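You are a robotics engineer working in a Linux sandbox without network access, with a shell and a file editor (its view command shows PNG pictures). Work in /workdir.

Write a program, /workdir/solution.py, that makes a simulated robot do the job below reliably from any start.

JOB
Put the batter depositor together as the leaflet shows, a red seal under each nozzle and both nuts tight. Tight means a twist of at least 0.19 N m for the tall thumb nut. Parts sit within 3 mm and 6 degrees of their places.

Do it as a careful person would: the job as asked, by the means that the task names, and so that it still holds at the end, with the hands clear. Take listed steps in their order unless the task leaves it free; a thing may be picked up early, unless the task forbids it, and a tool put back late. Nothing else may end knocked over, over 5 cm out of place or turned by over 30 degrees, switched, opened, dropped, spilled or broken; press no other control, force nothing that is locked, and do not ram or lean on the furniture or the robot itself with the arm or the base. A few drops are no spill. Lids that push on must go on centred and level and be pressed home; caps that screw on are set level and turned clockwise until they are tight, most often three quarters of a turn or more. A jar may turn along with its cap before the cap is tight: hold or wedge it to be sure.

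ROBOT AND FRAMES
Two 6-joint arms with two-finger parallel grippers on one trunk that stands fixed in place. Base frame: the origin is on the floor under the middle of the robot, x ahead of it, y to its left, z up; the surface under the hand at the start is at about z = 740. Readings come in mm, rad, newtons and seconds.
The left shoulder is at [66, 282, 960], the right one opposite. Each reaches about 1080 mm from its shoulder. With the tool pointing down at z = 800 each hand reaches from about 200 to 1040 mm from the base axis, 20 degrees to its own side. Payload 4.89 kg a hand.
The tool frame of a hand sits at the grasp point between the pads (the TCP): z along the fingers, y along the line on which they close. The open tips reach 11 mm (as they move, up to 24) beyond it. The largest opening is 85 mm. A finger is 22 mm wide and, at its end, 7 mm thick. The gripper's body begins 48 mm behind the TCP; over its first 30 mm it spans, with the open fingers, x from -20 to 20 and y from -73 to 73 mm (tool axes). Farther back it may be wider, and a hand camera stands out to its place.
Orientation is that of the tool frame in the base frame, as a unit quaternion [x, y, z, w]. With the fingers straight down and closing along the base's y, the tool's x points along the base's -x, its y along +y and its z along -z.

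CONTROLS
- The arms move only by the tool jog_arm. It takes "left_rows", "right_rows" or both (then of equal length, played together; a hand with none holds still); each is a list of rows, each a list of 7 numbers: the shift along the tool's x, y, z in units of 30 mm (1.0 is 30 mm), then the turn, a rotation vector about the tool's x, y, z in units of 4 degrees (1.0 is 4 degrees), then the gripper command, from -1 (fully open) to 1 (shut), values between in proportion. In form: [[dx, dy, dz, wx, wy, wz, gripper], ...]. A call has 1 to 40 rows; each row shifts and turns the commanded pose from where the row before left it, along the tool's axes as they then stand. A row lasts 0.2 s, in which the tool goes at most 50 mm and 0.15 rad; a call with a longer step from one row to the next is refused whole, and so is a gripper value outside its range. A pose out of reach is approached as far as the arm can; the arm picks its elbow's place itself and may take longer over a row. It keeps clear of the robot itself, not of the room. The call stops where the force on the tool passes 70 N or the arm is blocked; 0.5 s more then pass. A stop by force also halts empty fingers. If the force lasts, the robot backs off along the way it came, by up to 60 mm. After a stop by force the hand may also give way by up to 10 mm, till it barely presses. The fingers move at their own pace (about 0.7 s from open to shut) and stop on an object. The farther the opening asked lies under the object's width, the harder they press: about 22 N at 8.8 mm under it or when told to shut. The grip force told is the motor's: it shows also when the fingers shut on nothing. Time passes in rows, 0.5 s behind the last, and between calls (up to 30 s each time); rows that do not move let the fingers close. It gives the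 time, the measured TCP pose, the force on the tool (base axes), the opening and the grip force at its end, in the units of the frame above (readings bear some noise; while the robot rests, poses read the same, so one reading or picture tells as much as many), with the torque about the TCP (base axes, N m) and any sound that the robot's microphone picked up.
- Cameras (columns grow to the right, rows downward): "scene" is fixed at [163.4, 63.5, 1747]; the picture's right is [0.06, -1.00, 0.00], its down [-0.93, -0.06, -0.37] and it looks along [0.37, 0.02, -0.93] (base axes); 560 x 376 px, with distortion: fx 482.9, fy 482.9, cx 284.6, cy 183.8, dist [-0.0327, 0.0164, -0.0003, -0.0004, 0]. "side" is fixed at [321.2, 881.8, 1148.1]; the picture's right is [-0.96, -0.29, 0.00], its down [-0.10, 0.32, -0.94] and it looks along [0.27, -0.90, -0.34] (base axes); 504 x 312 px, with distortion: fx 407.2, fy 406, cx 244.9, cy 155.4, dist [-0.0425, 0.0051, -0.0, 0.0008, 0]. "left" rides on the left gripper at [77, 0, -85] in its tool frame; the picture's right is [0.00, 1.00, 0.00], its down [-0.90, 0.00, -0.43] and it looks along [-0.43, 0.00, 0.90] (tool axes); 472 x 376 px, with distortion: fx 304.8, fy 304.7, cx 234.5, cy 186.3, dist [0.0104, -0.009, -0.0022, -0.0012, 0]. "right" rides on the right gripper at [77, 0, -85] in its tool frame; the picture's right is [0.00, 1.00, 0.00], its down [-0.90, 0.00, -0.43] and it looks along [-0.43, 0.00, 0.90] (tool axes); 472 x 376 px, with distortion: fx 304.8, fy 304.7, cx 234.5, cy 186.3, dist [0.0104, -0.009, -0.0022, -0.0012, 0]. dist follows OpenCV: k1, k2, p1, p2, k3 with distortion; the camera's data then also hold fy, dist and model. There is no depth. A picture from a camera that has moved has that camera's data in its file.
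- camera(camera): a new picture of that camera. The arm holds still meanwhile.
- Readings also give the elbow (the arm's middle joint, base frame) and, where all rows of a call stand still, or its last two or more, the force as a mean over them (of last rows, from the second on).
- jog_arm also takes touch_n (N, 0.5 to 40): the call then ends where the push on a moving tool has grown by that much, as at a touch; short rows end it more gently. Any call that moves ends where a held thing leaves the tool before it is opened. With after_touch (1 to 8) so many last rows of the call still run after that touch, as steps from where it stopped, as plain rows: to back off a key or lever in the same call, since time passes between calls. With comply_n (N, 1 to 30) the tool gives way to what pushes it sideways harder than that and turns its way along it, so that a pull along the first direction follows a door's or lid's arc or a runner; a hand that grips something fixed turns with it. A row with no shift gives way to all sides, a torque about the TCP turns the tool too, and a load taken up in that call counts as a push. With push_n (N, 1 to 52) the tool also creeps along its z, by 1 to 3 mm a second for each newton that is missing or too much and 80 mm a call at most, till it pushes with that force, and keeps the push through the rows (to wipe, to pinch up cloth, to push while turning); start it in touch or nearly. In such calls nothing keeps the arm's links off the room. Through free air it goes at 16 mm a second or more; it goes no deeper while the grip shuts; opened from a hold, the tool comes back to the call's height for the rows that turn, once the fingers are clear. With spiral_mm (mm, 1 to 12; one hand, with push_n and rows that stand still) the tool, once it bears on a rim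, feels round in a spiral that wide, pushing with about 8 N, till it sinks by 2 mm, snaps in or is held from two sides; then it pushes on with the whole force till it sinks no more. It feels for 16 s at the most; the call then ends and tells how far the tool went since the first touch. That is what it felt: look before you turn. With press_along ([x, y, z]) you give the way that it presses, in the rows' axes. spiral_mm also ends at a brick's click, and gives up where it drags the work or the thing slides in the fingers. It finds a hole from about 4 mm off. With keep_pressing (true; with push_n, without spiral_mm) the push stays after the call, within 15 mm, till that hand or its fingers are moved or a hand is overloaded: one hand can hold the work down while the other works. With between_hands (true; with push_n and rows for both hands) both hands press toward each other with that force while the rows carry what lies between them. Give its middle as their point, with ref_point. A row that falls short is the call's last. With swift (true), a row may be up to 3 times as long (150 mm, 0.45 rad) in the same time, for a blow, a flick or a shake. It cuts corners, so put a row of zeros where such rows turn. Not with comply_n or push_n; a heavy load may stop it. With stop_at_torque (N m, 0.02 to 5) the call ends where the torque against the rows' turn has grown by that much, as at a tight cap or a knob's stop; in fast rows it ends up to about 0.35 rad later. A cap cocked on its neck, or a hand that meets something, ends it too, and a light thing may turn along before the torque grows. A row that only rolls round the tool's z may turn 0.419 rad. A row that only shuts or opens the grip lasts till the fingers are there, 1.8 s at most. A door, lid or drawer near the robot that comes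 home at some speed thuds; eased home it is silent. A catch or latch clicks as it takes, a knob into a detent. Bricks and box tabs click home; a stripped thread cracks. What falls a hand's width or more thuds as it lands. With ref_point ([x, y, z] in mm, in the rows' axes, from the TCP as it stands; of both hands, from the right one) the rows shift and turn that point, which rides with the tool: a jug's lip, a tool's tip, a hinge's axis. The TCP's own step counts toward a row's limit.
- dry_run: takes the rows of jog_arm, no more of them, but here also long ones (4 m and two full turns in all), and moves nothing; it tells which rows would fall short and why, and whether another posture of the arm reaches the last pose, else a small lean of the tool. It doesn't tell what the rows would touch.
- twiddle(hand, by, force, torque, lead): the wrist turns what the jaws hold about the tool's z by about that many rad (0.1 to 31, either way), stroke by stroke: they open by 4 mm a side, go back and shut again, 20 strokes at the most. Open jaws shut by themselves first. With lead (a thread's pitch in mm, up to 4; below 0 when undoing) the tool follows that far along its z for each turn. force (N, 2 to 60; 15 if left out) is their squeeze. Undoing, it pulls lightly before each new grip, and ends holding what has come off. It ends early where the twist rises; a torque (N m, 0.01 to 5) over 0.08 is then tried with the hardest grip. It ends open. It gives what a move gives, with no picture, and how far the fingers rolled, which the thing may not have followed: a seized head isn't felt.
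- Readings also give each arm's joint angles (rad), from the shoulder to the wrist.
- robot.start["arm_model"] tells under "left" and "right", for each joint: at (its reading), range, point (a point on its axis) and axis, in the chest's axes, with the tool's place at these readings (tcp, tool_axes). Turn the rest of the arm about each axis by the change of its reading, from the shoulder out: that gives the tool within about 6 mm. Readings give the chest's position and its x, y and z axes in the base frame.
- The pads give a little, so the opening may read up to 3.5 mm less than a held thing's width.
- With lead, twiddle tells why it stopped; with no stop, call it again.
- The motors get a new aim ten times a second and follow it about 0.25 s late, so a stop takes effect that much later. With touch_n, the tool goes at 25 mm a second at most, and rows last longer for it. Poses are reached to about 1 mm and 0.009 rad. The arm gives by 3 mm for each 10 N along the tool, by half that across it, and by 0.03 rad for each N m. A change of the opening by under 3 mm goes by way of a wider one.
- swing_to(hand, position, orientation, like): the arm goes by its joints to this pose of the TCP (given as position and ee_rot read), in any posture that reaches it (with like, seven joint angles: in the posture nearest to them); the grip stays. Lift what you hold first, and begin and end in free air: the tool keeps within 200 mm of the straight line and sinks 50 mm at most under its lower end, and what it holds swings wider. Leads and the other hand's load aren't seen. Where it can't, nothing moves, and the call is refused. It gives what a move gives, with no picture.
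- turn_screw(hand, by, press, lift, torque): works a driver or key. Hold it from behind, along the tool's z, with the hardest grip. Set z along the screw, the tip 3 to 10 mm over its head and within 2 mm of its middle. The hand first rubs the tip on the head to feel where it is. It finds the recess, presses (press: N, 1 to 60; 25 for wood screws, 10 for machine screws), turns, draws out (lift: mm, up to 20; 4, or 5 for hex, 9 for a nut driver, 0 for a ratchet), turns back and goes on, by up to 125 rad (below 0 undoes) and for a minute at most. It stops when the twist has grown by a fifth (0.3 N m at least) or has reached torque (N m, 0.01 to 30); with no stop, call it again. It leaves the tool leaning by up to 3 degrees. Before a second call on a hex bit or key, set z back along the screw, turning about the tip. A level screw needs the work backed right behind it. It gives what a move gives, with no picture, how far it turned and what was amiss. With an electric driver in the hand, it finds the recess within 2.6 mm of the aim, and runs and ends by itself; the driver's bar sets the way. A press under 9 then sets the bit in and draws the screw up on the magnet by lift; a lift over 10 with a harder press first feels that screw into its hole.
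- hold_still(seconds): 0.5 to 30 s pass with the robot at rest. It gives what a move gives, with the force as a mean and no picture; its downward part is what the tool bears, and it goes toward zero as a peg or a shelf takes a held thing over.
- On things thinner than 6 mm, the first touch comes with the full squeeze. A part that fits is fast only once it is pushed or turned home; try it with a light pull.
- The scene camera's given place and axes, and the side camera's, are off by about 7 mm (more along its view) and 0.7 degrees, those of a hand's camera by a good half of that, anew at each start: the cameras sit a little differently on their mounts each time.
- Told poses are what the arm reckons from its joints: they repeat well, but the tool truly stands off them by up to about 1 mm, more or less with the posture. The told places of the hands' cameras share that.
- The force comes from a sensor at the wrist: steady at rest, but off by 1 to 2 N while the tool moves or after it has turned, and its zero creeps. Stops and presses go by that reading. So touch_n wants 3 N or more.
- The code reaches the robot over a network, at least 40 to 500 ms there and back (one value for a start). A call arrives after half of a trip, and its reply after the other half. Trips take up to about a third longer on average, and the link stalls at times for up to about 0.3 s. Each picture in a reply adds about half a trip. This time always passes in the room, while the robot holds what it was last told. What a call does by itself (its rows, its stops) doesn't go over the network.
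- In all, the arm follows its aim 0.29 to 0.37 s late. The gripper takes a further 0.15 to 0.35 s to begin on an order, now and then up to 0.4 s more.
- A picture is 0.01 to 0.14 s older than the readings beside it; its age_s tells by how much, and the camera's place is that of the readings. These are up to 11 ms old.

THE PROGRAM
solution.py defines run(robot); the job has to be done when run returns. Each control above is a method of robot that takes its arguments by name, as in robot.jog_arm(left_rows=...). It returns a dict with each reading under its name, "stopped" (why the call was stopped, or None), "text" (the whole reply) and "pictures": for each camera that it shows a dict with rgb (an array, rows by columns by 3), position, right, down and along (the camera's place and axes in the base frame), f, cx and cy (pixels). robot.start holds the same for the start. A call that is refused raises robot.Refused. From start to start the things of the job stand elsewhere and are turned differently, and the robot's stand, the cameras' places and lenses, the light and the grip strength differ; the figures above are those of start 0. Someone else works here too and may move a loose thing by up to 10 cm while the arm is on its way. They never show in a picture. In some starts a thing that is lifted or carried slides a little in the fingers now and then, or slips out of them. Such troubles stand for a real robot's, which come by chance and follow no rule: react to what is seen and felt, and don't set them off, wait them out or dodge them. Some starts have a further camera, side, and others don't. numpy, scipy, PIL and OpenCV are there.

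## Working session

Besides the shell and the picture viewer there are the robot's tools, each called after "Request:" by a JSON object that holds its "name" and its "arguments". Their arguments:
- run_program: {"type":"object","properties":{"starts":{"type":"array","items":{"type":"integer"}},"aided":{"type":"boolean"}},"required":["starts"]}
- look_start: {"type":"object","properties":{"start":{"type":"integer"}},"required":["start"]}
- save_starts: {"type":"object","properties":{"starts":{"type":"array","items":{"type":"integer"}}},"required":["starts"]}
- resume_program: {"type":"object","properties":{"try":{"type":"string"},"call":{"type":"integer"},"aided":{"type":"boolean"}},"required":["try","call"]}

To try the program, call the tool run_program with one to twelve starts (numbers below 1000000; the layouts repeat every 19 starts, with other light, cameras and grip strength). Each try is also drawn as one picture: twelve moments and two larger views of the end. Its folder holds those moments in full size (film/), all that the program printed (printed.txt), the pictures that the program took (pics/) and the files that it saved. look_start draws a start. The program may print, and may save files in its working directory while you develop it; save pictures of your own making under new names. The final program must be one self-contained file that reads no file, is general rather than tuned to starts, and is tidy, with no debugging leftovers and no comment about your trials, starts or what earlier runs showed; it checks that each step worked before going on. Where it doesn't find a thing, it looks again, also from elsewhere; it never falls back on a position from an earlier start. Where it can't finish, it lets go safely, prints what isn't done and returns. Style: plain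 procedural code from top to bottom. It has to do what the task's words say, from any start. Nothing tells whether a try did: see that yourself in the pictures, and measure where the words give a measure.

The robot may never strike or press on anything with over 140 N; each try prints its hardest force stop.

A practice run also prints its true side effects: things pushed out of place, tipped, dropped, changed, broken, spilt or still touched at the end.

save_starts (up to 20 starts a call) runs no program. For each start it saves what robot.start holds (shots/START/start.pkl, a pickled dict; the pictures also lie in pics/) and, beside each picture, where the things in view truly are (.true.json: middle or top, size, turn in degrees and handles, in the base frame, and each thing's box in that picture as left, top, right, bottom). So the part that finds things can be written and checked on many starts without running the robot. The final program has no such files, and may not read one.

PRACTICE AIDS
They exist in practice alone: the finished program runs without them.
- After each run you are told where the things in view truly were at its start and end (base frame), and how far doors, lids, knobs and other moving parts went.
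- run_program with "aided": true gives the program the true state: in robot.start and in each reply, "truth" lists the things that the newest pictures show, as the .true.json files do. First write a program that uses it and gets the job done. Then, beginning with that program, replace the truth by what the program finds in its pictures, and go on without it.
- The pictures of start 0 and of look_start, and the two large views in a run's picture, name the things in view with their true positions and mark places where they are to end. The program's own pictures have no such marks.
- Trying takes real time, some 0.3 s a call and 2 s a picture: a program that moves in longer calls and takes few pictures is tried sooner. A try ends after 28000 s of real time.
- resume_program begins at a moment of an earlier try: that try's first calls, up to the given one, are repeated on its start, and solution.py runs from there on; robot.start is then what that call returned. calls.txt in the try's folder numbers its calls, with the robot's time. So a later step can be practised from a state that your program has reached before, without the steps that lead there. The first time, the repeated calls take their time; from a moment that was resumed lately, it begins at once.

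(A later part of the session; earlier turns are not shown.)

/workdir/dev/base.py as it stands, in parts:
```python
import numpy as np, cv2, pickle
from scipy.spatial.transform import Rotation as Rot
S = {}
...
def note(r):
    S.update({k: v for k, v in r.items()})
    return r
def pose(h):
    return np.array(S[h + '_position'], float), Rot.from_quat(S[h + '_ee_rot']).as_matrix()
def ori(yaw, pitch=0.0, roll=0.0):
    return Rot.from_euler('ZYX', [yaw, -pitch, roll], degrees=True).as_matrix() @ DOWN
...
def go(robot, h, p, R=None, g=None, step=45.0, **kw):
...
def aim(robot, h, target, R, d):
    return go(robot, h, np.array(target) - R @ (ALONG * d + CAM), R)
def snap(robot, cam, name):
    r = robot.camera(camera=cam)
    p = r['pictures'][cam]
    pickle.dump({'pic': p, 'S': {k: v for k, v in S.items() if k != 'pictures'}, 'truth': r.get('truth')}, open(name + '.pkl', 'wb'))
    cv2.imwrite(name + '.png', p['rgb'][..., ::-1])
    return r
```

```bash
cd /workdir; ls runs/003_start0 runs/003_start0/*/ | head -60; python3 -c "
import cv2,numpy as np
d='runs/003_start0/'
a=cv2.imread(d+'leaf_all.png')[::-1,::-1]
cv2.imwrite('dev/a.png',cv2.resize(a,None,fx=2.5,fy=2.5,interpolation=cv2.INTER_CUBIC))
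I=[cv2.imread(d+'leaf_%d.png'%k)[::-1,::-1] for k in range(9)]
m=np.vstack([np.hstack(I[k:k+3]) for k in (0,3,6)])
cv2.imwrite('dev/b.png',cv2.resize(m,None,fx=1.3,fy=1.3,interpolation=cv2.INTER_CUBIC))
"
```

```text
runs/003_start0:
calls.txt
film
film.png
leaf_0.pkl
leaf_0.png
leaf_1.pkl
leaf_1.png
leaf_2.pkl
leaf_2.png
leaf_3.pkl
leaf_3.png
leaf_4.pkl
leaf_4.png
leaf_5.pkl
leaf_5.png
leaf_6.pkl
leaf_6.png
leaf_7.pkl
leaf_7.png
leaf_8.pkl
leaf_8.png
leaf_all.pkl
leaf_all.png
pics
printed.txt
solution.py

runs/003_start0/film/:
00_0s.png
01_0s.png
02_5s.png
03_5s.png
04_11s.png
05_11s.png
06_16s.png
07_16s.png
08_23s.png
09_23s.png
10_25s.png
11_25s.png

runs/003_start0/pics/:
000_left.json
000_left.png
000_right.json
000_right.png
000_scene.json
000_scene.png
000_side.json
000_side.png
003_left.json
003_left.png
006_left.json
006_left.png
008_left.json
008_left.png
011_left.json
011_left.png
013_left.json
```

View /workdir/dev/a.png

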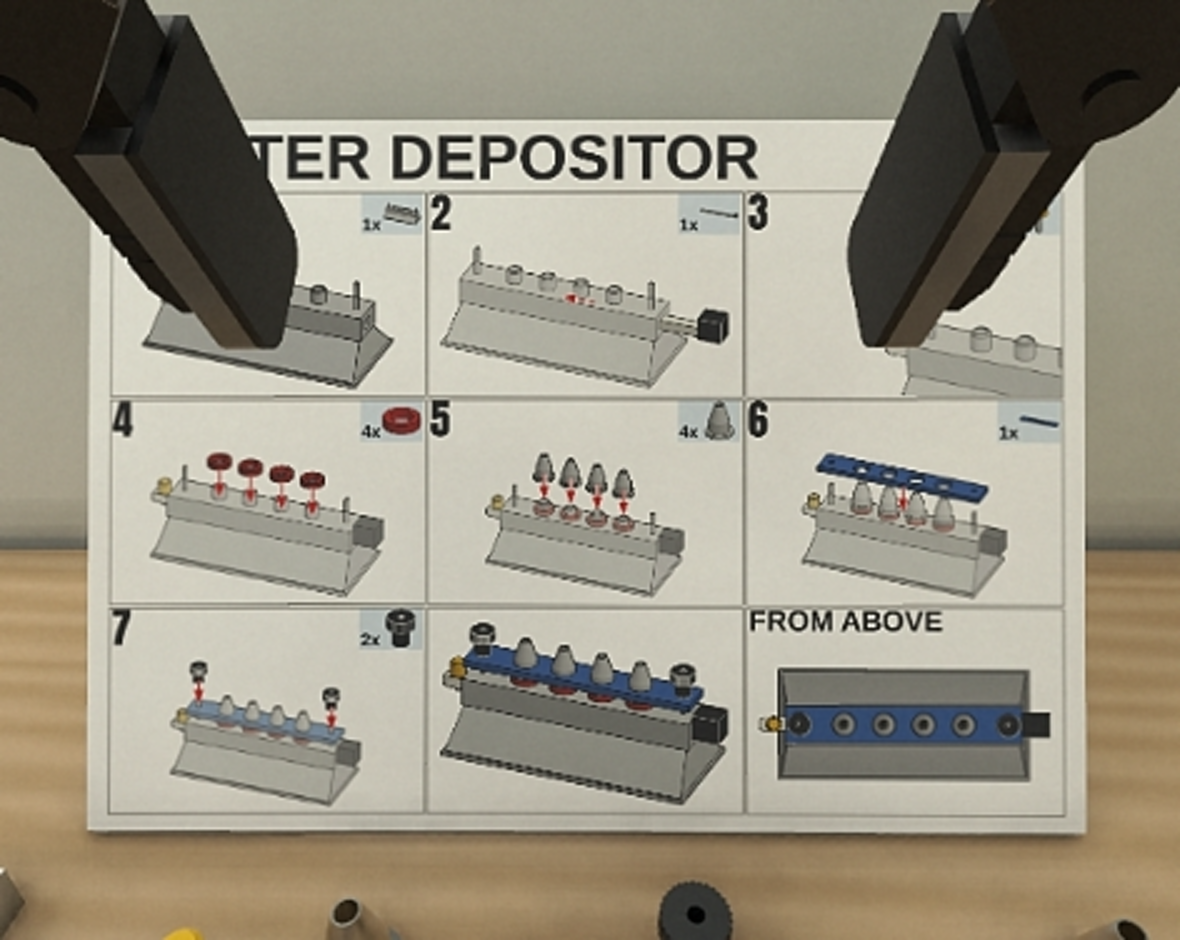

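View /workdir/dev/b.png

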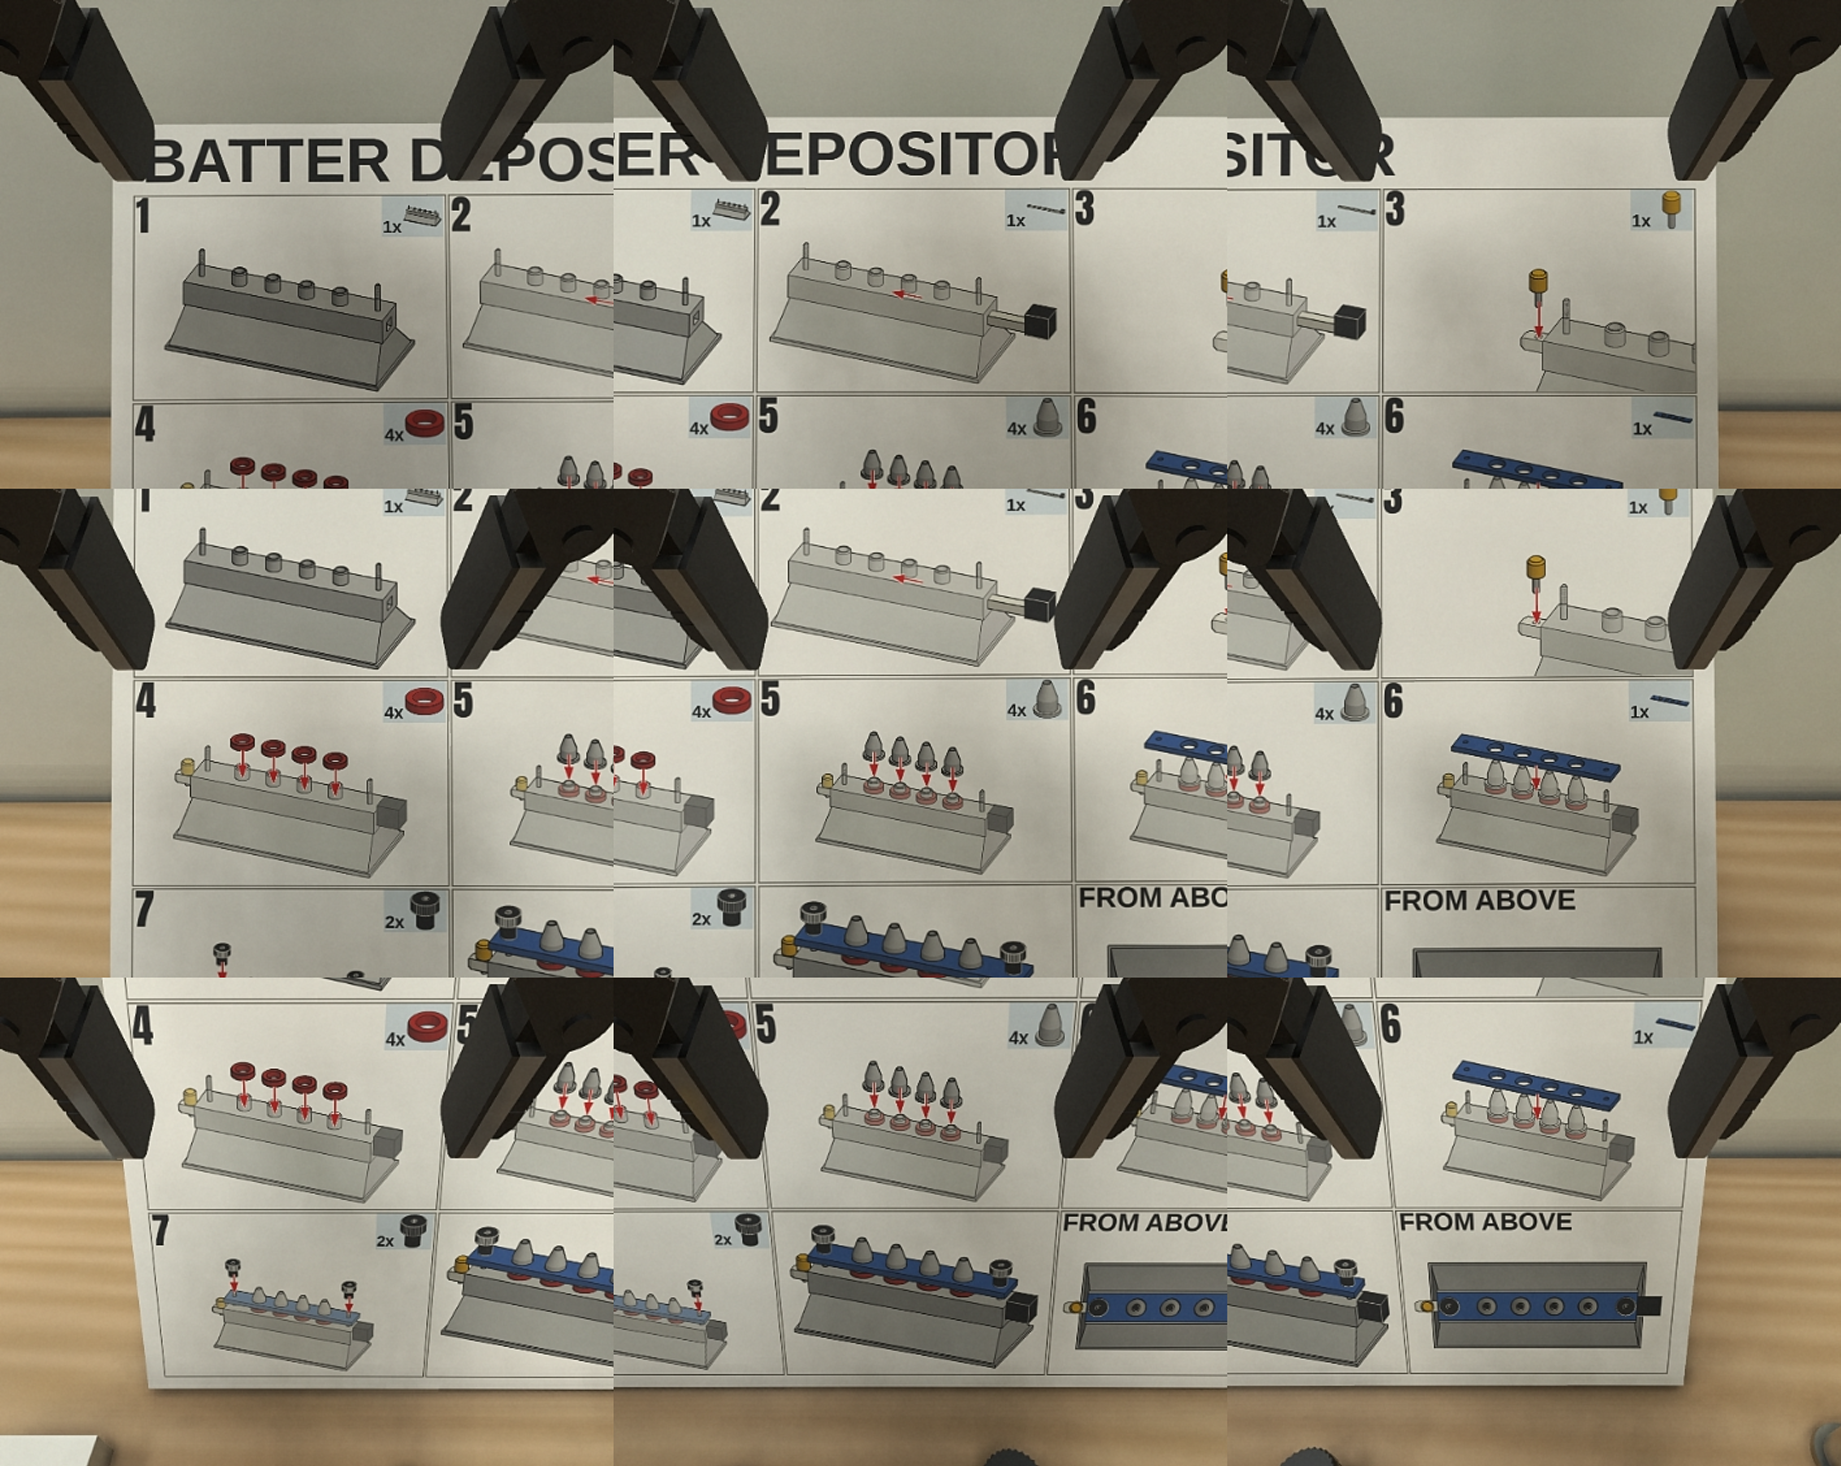

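```bash
cd /workdir; sed -i "s/^import numpy as np, cv2, pickle/import numpy as np, cv2, pickle\nnp.set_printoptions(suppress=True, precision=2, linewidth=200)/" dev/base.py; cat dev/base.py - > solution.py <<'E'
def run(robot):
    note(robot.start)
    T = {t['name']: t for t in robot.start['truth']}
    b = np.array(T['depositor body']['centre']); yaw = (T['depositor body']['yaw'] + 180) % 180 - 90
    u = np.array([-np.sin(np.radians(yaw)), np.cos(np.radians(yaw)), 0])
    go(robot, 'left', [500, 450, 1080])
    aim(robot, 'right', b - u * 125 + [0, 0, 12], ori(yaw + 90, 35), 190); snap(robot, 'right', 'end_r')
    aim(robot, 'right', b - u * 125 + [0, 0, 12], ori(yaw + 90, 0), 190); snap(robot, 'right', 'end_r2')
    aim(robot, 'right', b + [0, 0, 12], ori(yaw, -25.5), 260); snap(robot, 'right', 'top')
    aim(robot, 'right', b + [0, 0, 12], ori(yaw, 30), 230); snap(robot, 'right', 'front')
    aim(robot, 'right', b - u * 80 + [0, 0, 22], ori(yaw, 30), 150); snap(robot, 'right', 'front_r')
    go(robot, 'right', [550, -250, 1000], ori(0))
    v = np.array(T['slide valve']['centre']); vy = (T['slide valve']['yaw'] + 180) % 180 - 90
    if vy < -45: vy += 180
    w = np.array([-np.sin(np.radians(vy)), np.cos(np.radians(vy)), 0])
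    aim(robot, 'right', v, ori(vy, -25.5), 260); snap(robot, 'right', 'valve')
    aim(robot, 'right', v + w * 110, ori(vy, 25), 160); snap(robot, 'right', 'valve_a')
    aim(robot, 'right', v - w * 110, ori(vy, 25), 160); snap(robot, 'right', 'valve_b')
    go(robot, 'right', [500, -450, 1080], ori(0))
    aim(robot, 'left', b + u * 125 + [0, 0, 12], ori(yaw - 90, 35), 190); snap(robot, 'left', 'end_l')
    go(robot, 'left', [600, 250, 1000], ori(-90))
    p = np.array(T['stop pin']['centre'])
    aim(robot, 'left', p, ori(-60, 25), 170); snap(robot, 'left', 'pin')
    aim(robot, 'left', p + [0, -90, 0], ori(-60, 20), 170); snap(robot, 'left', 'nut')
E
cat > dev/tile.py <<'E'
import sys,cv2,numpy as np
def tile(files,cols,scale,out,flip=True):
    I=[cv2.imread(f) for f in files]
    I=[(i[::-1,::-1].copy() if flip else i) for i in I]
    for i,f in zip(I,files): cv2.putText(i,f.split('/')[-1][:-4],(5,15),0,0.5,(0,255,255),1)
    h=max(i.shape[0] for i in I); w=max(i.shape[1] for i in I)
    I=[cv2.copyMakeBorder(i,0,h-i.shape[0],0,w-i.shape[1],0) for i in I]
    while len(I)%cols: I.append(I[0]*0)
    m=np.vstack([np.hstack(I[k:k+cols]) for k in range(0,len(I),cols)])
    cv2.imwrite(out,cv2.resize(m,None,fx=scale,fy=scale,interpolation=cv2.INTER_CUBIC if scale>1 else cv2.INTER_AREA))
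if __name__=='__main__':
    tile(sys.argv[4:],int(sys.argv[2]),float(sys.argv[3]),sys.argv[1])
E
```

```text
(no output)
```

Request:
{"name": "run_program", "arguments": {"starts": [0], "aided": true}}

```text
start 0: the program ran to its end; ended at 42 s after 26 calls; force stops 0; side effects: none; picture: runs/004_start0/film.png
truly, at the start (base frame, mm): depositor body middle [602.0, 84.0, 793.0], turned -88.0 degrees; slide valve middle [425.0, -184.0, 754.0], turned -173.0 degrees; stop pin middle [718.0, 134.0, 757.0], turned -59.0 degrees; red seal middle [527.0, 345.0, 744.0], turned 88.0 degrees; steel nozzle middle [729.0, 80.0, 759.0], turned -15.0 degrees; red seal middle [396.0, 181.0, 744.0], turned 67.0 degrees; steel nozzle middle [632.0, -159.0, 759.0], turned -46.0 degrees; red seal middle [616.0, 329.0, 744.0], turned -127.0 degrees; steel nozzle middle [723.0, -182.0, 759.0], turned -170.0 degrees; red seal middle [712.0, 362.0, 744.0], turned 131.0 degrees; steel nozzle middle [749.0, -280.0, 759.0], turned -36.0 degrees; clamp plate middle [501.0, 189.0, 744.0], turned -89.0 degrees; tall thumb nut middle [734.0, -40.0, 754.0], turned 89.0 degrees; tall thumb nut middle [712.0, 20.0, 754.0], turned 71.0 degrees; pin block middle [730.0, 245.0, 751.0], turned -90.0 degrees; leaflet middle [879.0, 0.0, 873.0], turned -90.0 degrees
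truly, at the end (base frame, mm): depositor body middle [602.0, 84.0, 793.0], turned -88.0 degrees; slide valve middle [425.0, -184.0, 754.0], turned -173.0 degrees; stop pin middle [718.0, 134.0, 757.0], turned -59.0 degrees; red seal middle [527.0, 345.0, 744.0], turned 88.0 degrees; steel nozzle middle [729.0, 80.0, 759.0], turned -15.0 degrees; red seal middle [396.0, 181.0, 744.0], turned 67.0 degrees; steel nozzle middle [632.0, -159.0, 759.0], turned -46.0 degrees; red seal middle [616.0, 329.0, 744.0], turned -127.0 degrees; steel nozzle middle [723.0, -182.0, 759.0], turned -170.0 degrees; red seal middle [712.0, 362.0, 744.0], turned 131.0 degrees; steel nozzle middle [749.0, -280.0, 759.0], turned -36.0 degrees; clamp plate middle [501.0, 189.0, 744.0], turned -89.0 degrees; tall thumb nut middle [734.0, -40.0, 754.0], turned 89.0 degrees; tall thumb nut middle [712.0, 20.0, 754.0], turned 71.0 degrees; leaflet middle [879.0, 0.0, 873.0], turned -90.0 degrees; pin block middle [730.0, 245.0, 751.0], turned -90.0 degrees
left go [ 500  450 1080] at [ 500.2  450.1 1080.7] rerr [0.23 0.11 0.  ] F [-0.4, 0.0, -0.2] w 85.1 t 1.6
right go [608.2 -94.5 873. ] at [608.3 -94.4 873.3] rerr [-0.08  0.12 -0.  ] F [-2.3, -1.3, 6.7] w 85.1 t 5.2
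right go [606.5 -45.8 891.4] at [606.2 -46.3 891.8] rerr [ 0.   -0.16  0.06] F [-3.1, 0.6, 5.5] w 85.1 t 7.5
right go [634.7  85.1 955.1] at [633.8  85.7 954.7] rerr [ 0.19  0.07 -0.28] F [0.2, 1.7, -0.8] w 85.1 t 11.3
right go [521.6  81.2 900. ] at [522.4  81.  900. ] rerr [-0.38 -0.1  -0.12] F [-0.8, -0.3, 0.6] w 85.1 t 14.1
right go [590.3   3.5 864.8] at [590.1   4.  864.9] rerr [ 0.23 -0.09  0.28] F [-1.7, -0.3, 0.2] w 85.1 t 16.0
right go [ 550 -250 1000] at [ 549.2 -250.3  999.8] rerr [-0.11  0.34  0.  ] F [-0.3, 1.2, -0.1] w 85.1 t 19.0
right go [ 421.  -151.5  904.1] at [ 420.8 -152.   904.3] rerr [ 0.29 -0.02 -0.14] F [-2.0, 2.3, 5.8] w 85.1 t 22.5
right go [ 318.  -215.1  811.2] at [ 317.6 -214.   811.6] rerr [-0.46  0.08  0.13] F [-2.0, -1.4, 6.4] w 85.1 t 25.3
right go [ 536.3 -188.3  811.2] at [ 536.9 -187.9  809.7] rerr [-0.17 -0.44 -0.07] F [-2.4, -0.6, 6.2] w 85.1 t 27.7
right go [ 500 -450 1080] at [ 498.8 -449.  1082. ] rerr [0.23 0.11 0.  ] F [-0.3, 1.5, -0.9] w 85.1 t 31.6
left go [595.8 262.5 873. ] at [595.2 262.3 872.9] rerr [-0.02 -0.07 -0.1 ] F [1.2, 2.8, -1.8] w 85.1 t 35.0
left go [ 600  250 1000] at [601.  250.6 999.8] rerr [0.16 0.   0.16] F [1.9, 1.8, -0.9] w 85.1 t 37.3
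left go [705.2 156.1 820.6] at [705.2 156.6 820.4] rerr [-0.24  0.07 -0.08] F [1.0, 1.6, -1.2] w 85.1 t 39.5
left go [708.1  61.2 822.5] at [707.5  61.8 822.5] rerr [ 0.16 -0.01 -0.03] F [1.5, 1.8, -1.1] w 85.1 t 41.4
```

```bash
cd /workdir; d=runs/004_start0; python3 dev/tile.py dev/a.png 2 1.7 $d/end_r.png $d/end_l.png $d/top.png $d/front.png;  python3 dev/tile.py dev/b.png 3 1.3 $d/front_r.png $d/valve.png $d/valve_a.png $d/valve_b.png $d/pin.png $d/nut.png
```

```text
(no output)
```

View /workdir/dev/a.png

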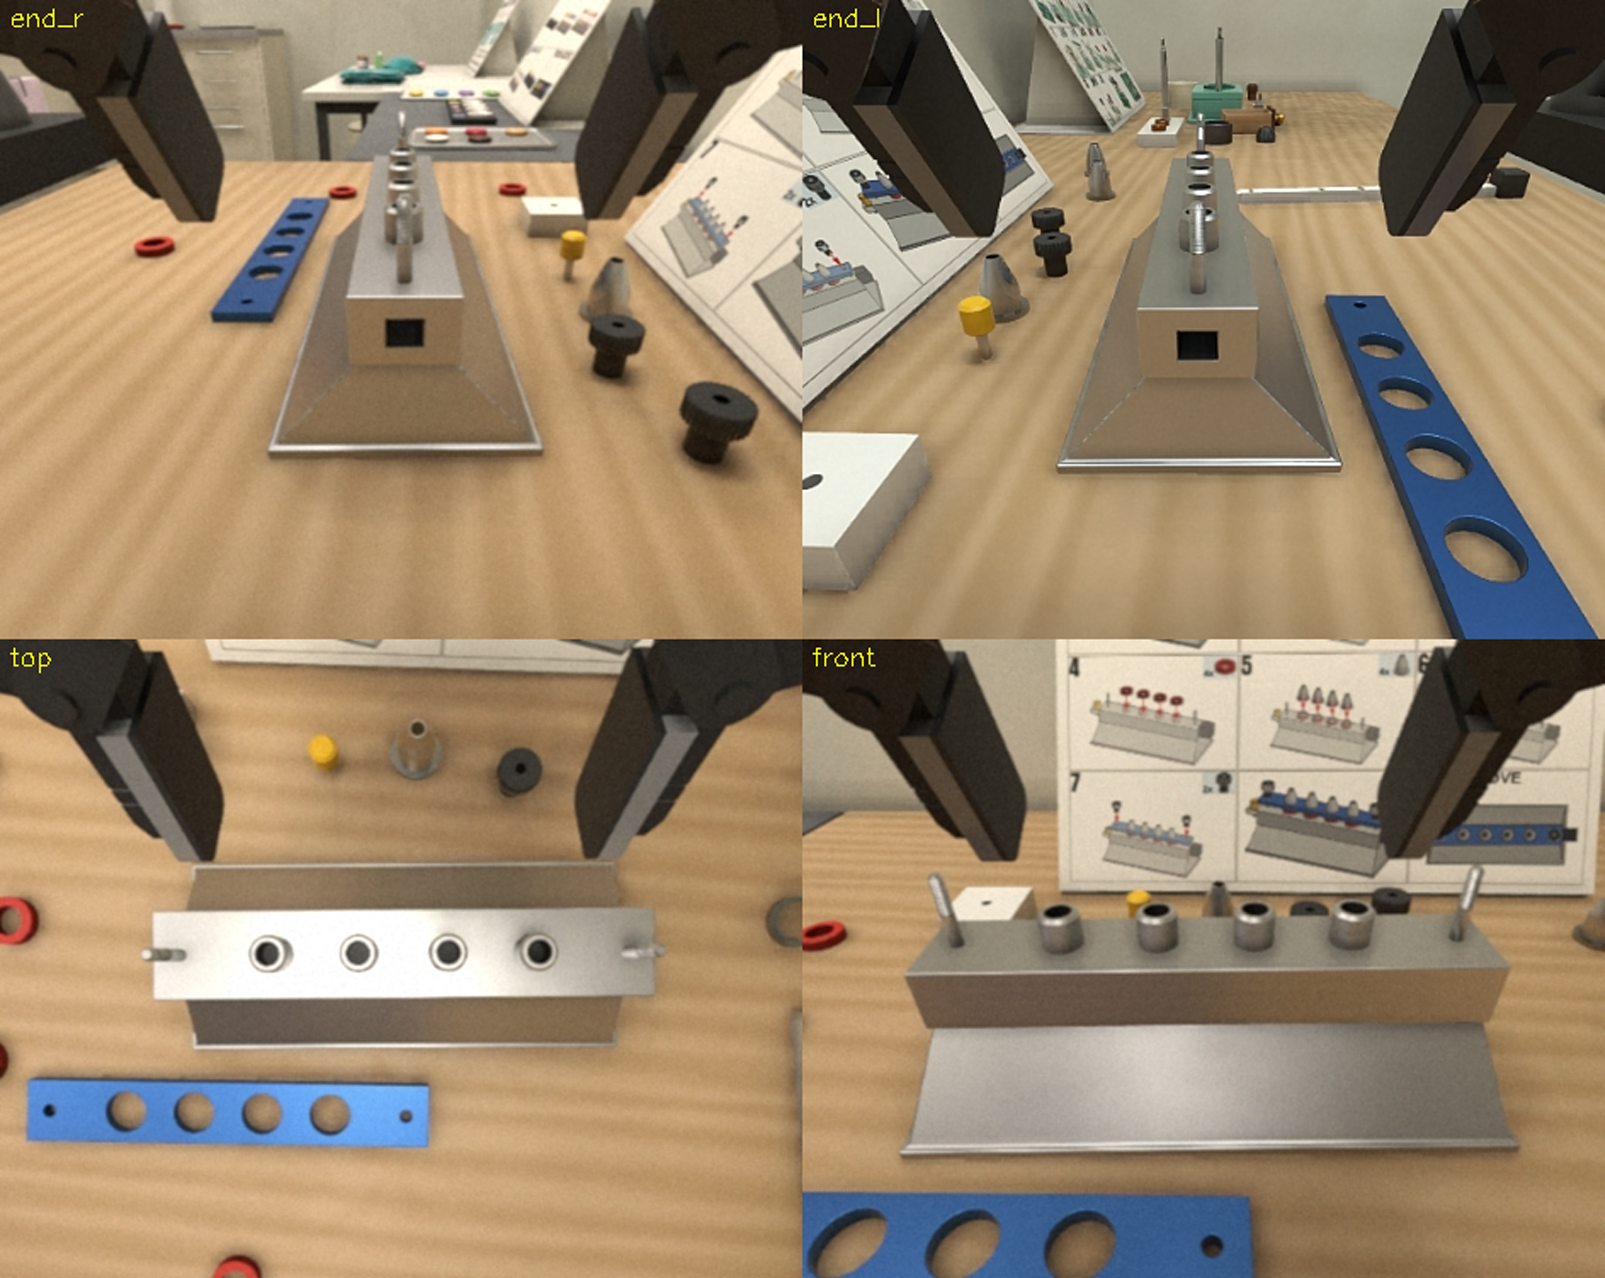

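View /workdir/dev/b.png

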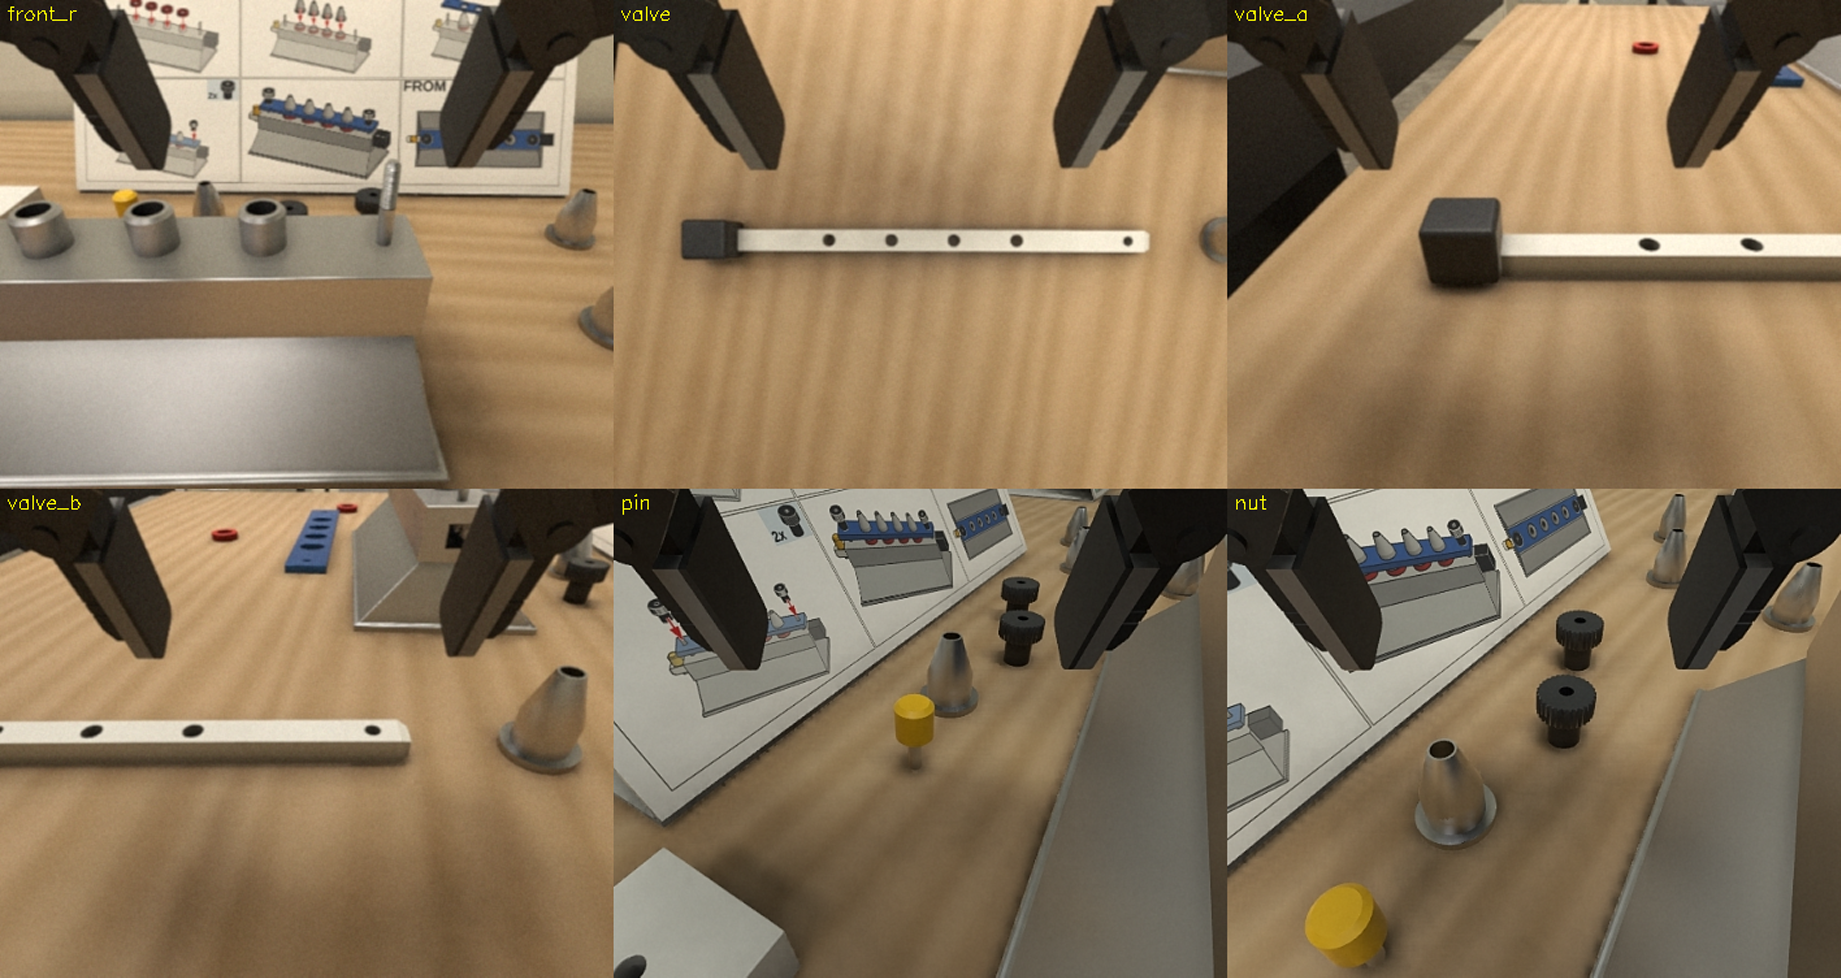

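```bash
cd /workdir; cat > dev/geo.py <<'E'
import numpy as np, cv2, pickle
np.set_printoptions(suppress=True, precision=2, linewidth=200)
def load(f): return pickle.load(open(f,'rb'))
def KD(p): return np.array([[p['f'],0,p['cx']],[0,p.get('fy',p['f']),p['cy']],[0,0,1]]),np.array(p.get('dist',np.zeros(5)),float)
def ax(p): return np.array([p['right'],p['down'],p['along']],float)
def proj(p,X):
    K,D=KD(p); c=(np.array(X,float).reshape(-1,3)-p['position'])@ax(p).T
    return cv2.projectPoints(c,np.zeros(3),np.zeros(3),K,D)[0].reshape(-1,2)
def ray(p,uv):
    K,D=KD(p); n=cv2.undistortPoints(np.array(uv,float).reshape(-1,1,2),K,D).reshape(-1,2)
    d=np.c_[n,np.ones(len(n))]@ax(p); return d/np.linalg.norm(d,axis=1)[:,None]
def onz(p,uv,z):
    d=ray(p,uv); return p['position']+d*((z-p['position'][2])/d[:,2])[:,None]
def rect(p,o,a,b,ra,rb,res,grid=10):
    A=np.arange(ra[0],ra[1],res);B=np.arange(rb[1],rb[0],-res)
    X=np.array(o,float)+A[None,:,None]*np.array(a)+B[:,None,None]*np.array(b)
    uv=proj(p,X).reshape(len(B),len(A),2).astype(np.float32)
    im=cv2.remap(p['rgb'][...,::-1].copy(),uv[...,0],uv[...,1],cv2.INTER_CUBIC)
    if grid:
      for x in np.arange(np.ceil(ra[0]/grid)*grid,ra[1],grid):
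        for y in np.arange(np.ceil(rb[0]/grid)*grid,rb[1],grid):
            cv2.circle(im,(int(round((x-ra[0])/res)),int(round((rb[1]-y)/res))),1,(0,255,0),-1)
        cv2.putText(im,'%d'%x,(int((x-ra[0])/res)-8,10),0,0.35,(0,255,255))
      for y in np.arange(np.ceil(rb[0]/grid)*grid,rb[1],grid):
        cv2.putText(im,'%d'%y,(0,int((rb[1]-y)/res)+3),0,0.35,(0,255,255))
    return im
def cat(ims,cols):
    h=max(i.shape[0] for i in ims); w=max(i.shape[1] for i in ims)
    I=[cv2.copyMakeBorder(i,0,h-i.shape[0]+2,0,w-i.shape[1]+2,0) for i in ims]
    while len(I)%cols: I.append(I[0]*0)
    return np.vstack([np.hstack(I[k:k+cols]) for k in range(0,len(I),cols)])
E
cat > dev/t1.py <<'E'
from geo import *
from scipy.optimize import least_squares
from scipy.spatial.transform import Rotation as Rot
d='../runs/004_start0/'
P={n:load(d+n+'.pkl')['pic'] for n in 'end_r end_l top front front_r valve valve_a valve_b pin nut end_r2'.split()}
def A(n,x,y):
    ox,oy,s={'end_r':(0,0,1.7),'end_l':(1,0,1.7),'top':(0,1,1.7),'front':(1,1,1.7),'front_r':(0,0,1.3)}[n]
    return np.array([471-((x+.5)/s-.5-ox*472),375-((y+.5)/s-.5-oy*376)])
names='L W H Hb pitch hs sx bw bz0 bz1'.split()
obs=[('top',153,912,'(L,W,H)'),('top',153,998,'(L,-W,H)'),('top',654,908,'(-L,W,H)'),('top',654,994,'(-L,-W,H)'),
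('top',267,954,'(1.5*pitch,0,hs)'),('top',358,953,'(.5*pitch,0,hs)'),('top',449,952,'(-.5*pitch,0,hs)'),('top',540,951,'(-1.5*pitch,0,hs)'),
('top',146,955,'(sx,0,106)'),('top',660,951,'(-sx,0,106)'),
('front',1058,911,'(1.5*pitch,0,hs)'),('front',1157,910,'(.5*pitch,0,hs)'),('front',1255,908,'(-.5*pitch,0,hs)'),('front',1354,906,'(-1.5*pitch,0,hs)'),
('front',935,876,'(sx,0,106)'),('front',1477,869,'(-sx,0,106)'),('front',906,974,'(L,-W,H)'),('front',1508,966,'(-L,-W,H)'),('front',926,1028,'(L,-W,Hb)'),('front',1490,1021,'(-L,-W,Hb)'),
('front',901,1155,'(132,-58,1.5)'),('front',1518,1147,'(-132,-58,1.5)'),
('end_r',347,296,'(-L,-W,H)'),('end_r',464,296,'(-L,W,H)'),('end_r',350,364,'(-L,-W,Hb)'),('end_r',461,364,'(-L,W,Hb)'),('end_r',385,319,'(-L,-bw,bz1)'),('end_r',425,319,'(-L,bw,bz1)'),('end_r',386,347,'(-L,-bw,bz0)'),('end_r',424,347,'(-L,bw,bz0)'),('end_r',269,452,'(-132,-58,1.5)'),('end_r',542,451,'(-132,58,1.5)'),
]
def res(x):
    g=dict(zip(names,x)); c=x[10:13]; yaw=np.radians(x[13]); u=np.array([-np.sin(yaw),np.cos(yaw),0]); v=np.array([np.cos(yaw),np.sin(yaw),0])
    r=[]
    for n,px,py,e in obs:
        q=eval(e,g); p=dict(P[n]); M=ax(p); p['position']=p['position']+x[14:17]@M; M=Rot.from_rotvec(np.radians(x[17:20])).as_matrix()@M; p['right'],p['down'],p['along']=M
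        r+=list(proj(p,c+u*q[0]+v*q[1]+[0,0,q[2]])[0]-A(n,px,py))
    return np.r_[r,x[14:17]/8,x[17:20]/1,(c-[602,84,740])/1]
s=least_squares(res,[124,22,76,45,42,90,110,7,55,70,602,84,740,2,0,0,0,0,0,0])
print(dict(zip(names,np.round(s.x,1).tolist())),s.x[10:],np.std(s.fun))
Z=[0,0,1]
def side(n,o,r=(-25,25),h=(-5,50)):
    p=P[n]; a=np.cross(np.array(o)-p['position'],Z); a/=np.linalg.norm(a)
    return rect(p,o,a,Z,r,h,0.125,5)
w=np.array([np.cos(np.radians(7)),np.sin(np.radians(7)),0]); wv=np.cross(Z,w)
a=rect(P['valve'],[425,-184,754],w,wv,(-170,170),(-25,25),0.2)
b=cat([side('pin',[718,134,740]),side('nut',[729,80,740]),side('nut',[712,20,740]),side('front_r',[723,-182,740])],4)
c=cat([rect(P['valve_a'],np.array([425,-184,740])-wv*7,w,Z,(-170,-60),(-10,40),0.2,5*2),rect(P['valve_a'],np.array([425,-184,740])-wv*13,w,Z,(-170,-60),(-10,40),0.2,10),rect(P['valve_b'],np.array([425,-184,740])-wv*7,w,Z,(60,170),(-10,40),0.2,10)],3)
cv2.imwrite('a.png',np.vstack([cv2.copyMakeBorder(i,0,2,0,1700-i.shape[1],0) for i in (a,c,b)]))
E
cd dev; python3 t1.py
```

```text
{'L': 124.8, 'W': 21.8, 'H': 71.9, 'Hb': 41.9, 'pitch': 42.5, 'hs': 88.3, 'sx': 111.2, 'bw': 7.6, 'bz0': 49.7, 'bz1': 62.3} [601.93  84.58 740.21   2.5   -0.23  -3.8   -6.82   0.21  -0.04  -0.29] 0.4661750176295923
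```

View /workdir/dev/a.png

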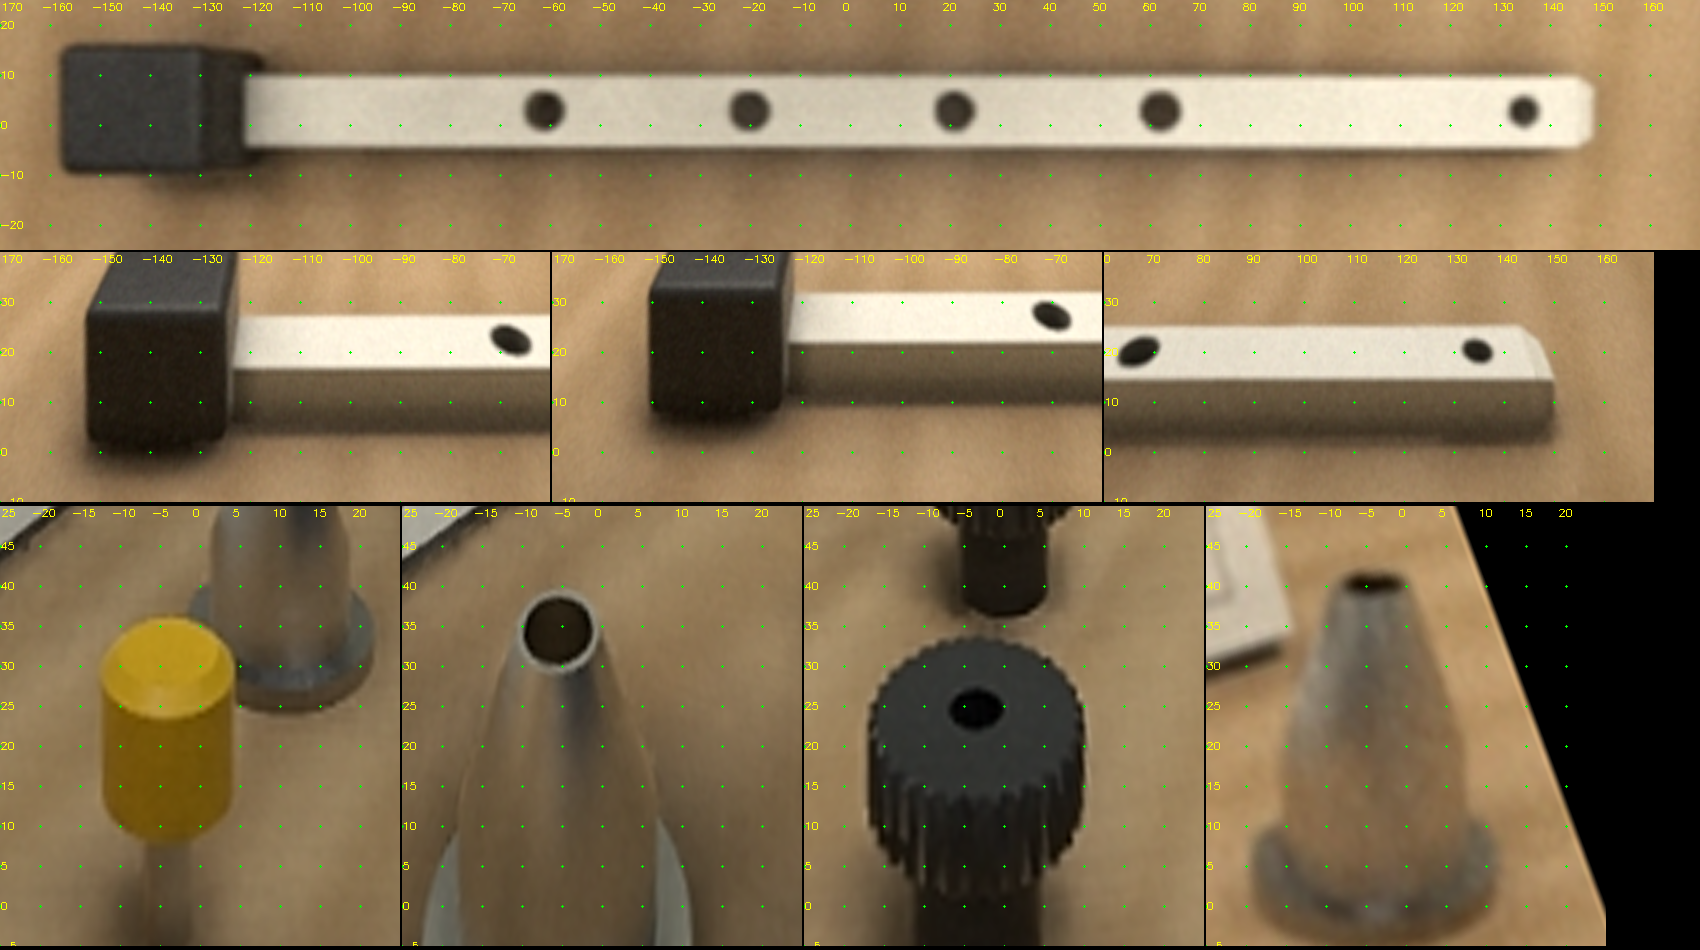

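```bash
cd /workdir; python3 - <<'E'
import pickle,numpy as np
np.set_printoptions(suppress=True,precision=4,linewidth=200)
for i in (0,1,2,7,12):
    s=pickle.load(open(f'shots/{i}/start.pkl','rb'))
    for h in ('left','right'):
        p=s['pictures'][h]; R=np.array(s['arm_model'][h]['tool_axes']).T
        print(i,h,R.T@(p['position']-s[h+'_position']),R.T@p['right'],R.T@p['along'],p['f'],p['cx'],p['cy'],p['dist'])
E
cat dev/base.py - > solution.py <<'E'
def run(robot):
    note(robot.start)
    T = {t['name']: t for t in robot.start['truth']}
    b = np.array(T['depositor body']['centre']); yaw = (T['depositor body']['yaw'] + 180) % 180 - 90
    go(robot, 'left', [500, 450, 1080])
    for tgt, R in (([600, -100, 900], ori(90)), ([750, -200, 850], ori(20))):
        for k in range(5):
            go(robot, 'right', tgt, R)
        for k in range(2):
            note(robot.jog_arm(right_rows=[[0,0,0,0,0,0,-1]])); print('zero', S['right_position'], S['right_ee_rot'])
        for k in range(6):
            note(robot.jog_arm(right_rows=[[0.01 if k < 3 else -0.01,0,0,0,0,0,-1]])); print('.3', S['right_position'], S['right_ee_rot'])
        note(robot.hold_still(seconds=2)); print('hold', S['right_position'], S['right_ee_rot'])
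    for g in (-0.5, 0, 0.3, 0.6, 1):
        note(robot.jog_arm(right_rows=[[0,0,0,0,0,0,g]])); print(g, S['right_width'], S['right_finger_force'], S['clock'])
        snap(robot, 'right', 'fing_%d' % round(S['right_width']))
    import io, contextlib
    top = np.array([b[0], b[1], 828.])
    with contextlib.redirect_stdout(io.StringIO()):
      for h, s in (('right', 1), ('left', -1)):
        go(robot, h, [550, -s * 150, 1000], ori(0), -1)
        k = 0
        for yw, pt, rl, d, off in ((0, 0, 0, 200, (0, 0)), (0, -25, 0, 200, (60, 0)), (0, 20, 0, 200, (0, 0)), (0, 0, 25, 210, (20, 40)), (0, 0, -25, 210, (20, -40)), (0, 0, 0, 330, (0, 0)), (-45, 0, 0, 190, (0, 0)), (-90, 0, 0, 190, (0, 0)), (45, 0, 0, 190, (0, 0)), (90, 0, 0, 190, (0, 0)), (90, -25, 0, 200, (0, 0)), (90, 20, 0, 200, (0, 0)), (90, 0, 0, 300, (0, 0)), (135, 0, 0, 190, (0, 0))):
            aim(robot, h, top + [off[0], off[1], 0], ori(yaw + s * yw, pt, rl), d); snap(robot, h, 'cal_%s_%02d' % (h, k)); k += 1
        go(robot, h, [500, -s * 450, 1080], ori(0))
E
```

```text
0 left [ 76.9002   0.6115 -84.5997] [ 0.0009  1.     -0.0007] [-0.4312  0.001   0.9023] 304.8 234.5 186.3 [ 0.0104 -0.009  -0.0022 -0.0012  0.    ]
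0 right [ 76.817    0.5008 -84.7846] [ 0.0008  1.     -0.0009] [-0.4312  0.0012  0.9023] 304.8 234.5 186.3 [ 0.0104 -0.009  -0.0022 -0.0012  0.    ]
1 left [ 77.0977  -0.0702 -84.4855] [0.0011 1.     0.0012] [-0.429  -0.0006  0.9032] 304.8 234.5 186.3 [ 0.0104 -0.009  -0.0022 -0.0012  0.    ]
1 right [ 77.0898  -0.1522 -84.9004] [0.0012 1.     0.001 ] [-0.4287 -0.0005  0.9034] 304.8 234.5 186.3 [ 0.0104 -0.009  -0.0022 -0.0012  0.    ]
2 left [ 76.0172   0.4789 -84.5847] [0.0004 1.     0.0007] [-0.4297 -0.0005  0.903 ] 304.8 234.5 186.3 [ 0.0104 -0.009  -0.0022 -0.0012  0.    ]
2 right [ 76.7174   0.2401 -84.785 ] [0.0005 1.     0.0007] [-0.4298 -0.0004  0.9029] 304.8 234.5 186.3 [ 0.0104 -0.009  -0.0022 -0.0012  0.    ]
7 left [ 76.5324  -0.3516 -84.6614] [0.0008 1.     0.0003] [-0.4298  0.0001  0.9029] 304.8 234.5 186.3 [ 0.0104 -0.009  -0.0022 -0.0012  0.    ]
7 right [ 76.4169  -0.222  -85.0847] [0.001 1.    0.   ] [-0.4298  0.0005  0.9029] 304.8 234.5 186.3 [ 0.0104 -0.009  -0.0022 -0.0012  0.    ]
12 left [ 76.6753  -0.7555 -84.5229] [0.0004 1.     0.0003] [-0.4315 -0.0002  0.9021] 304.8 234.5 186.3 [ 0.0104 -0.009  -0.0022 -0.0012  0.    ]
12 right [ 76.9339  -0.1223 -84.7692] [0.0005 1.     0.0004] [-0.4318 -0.0001  0.9021] 304.8 234.5 186.3 [ 0.0104 -0.009  -0.0022 -0.0012  0.    ]
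```

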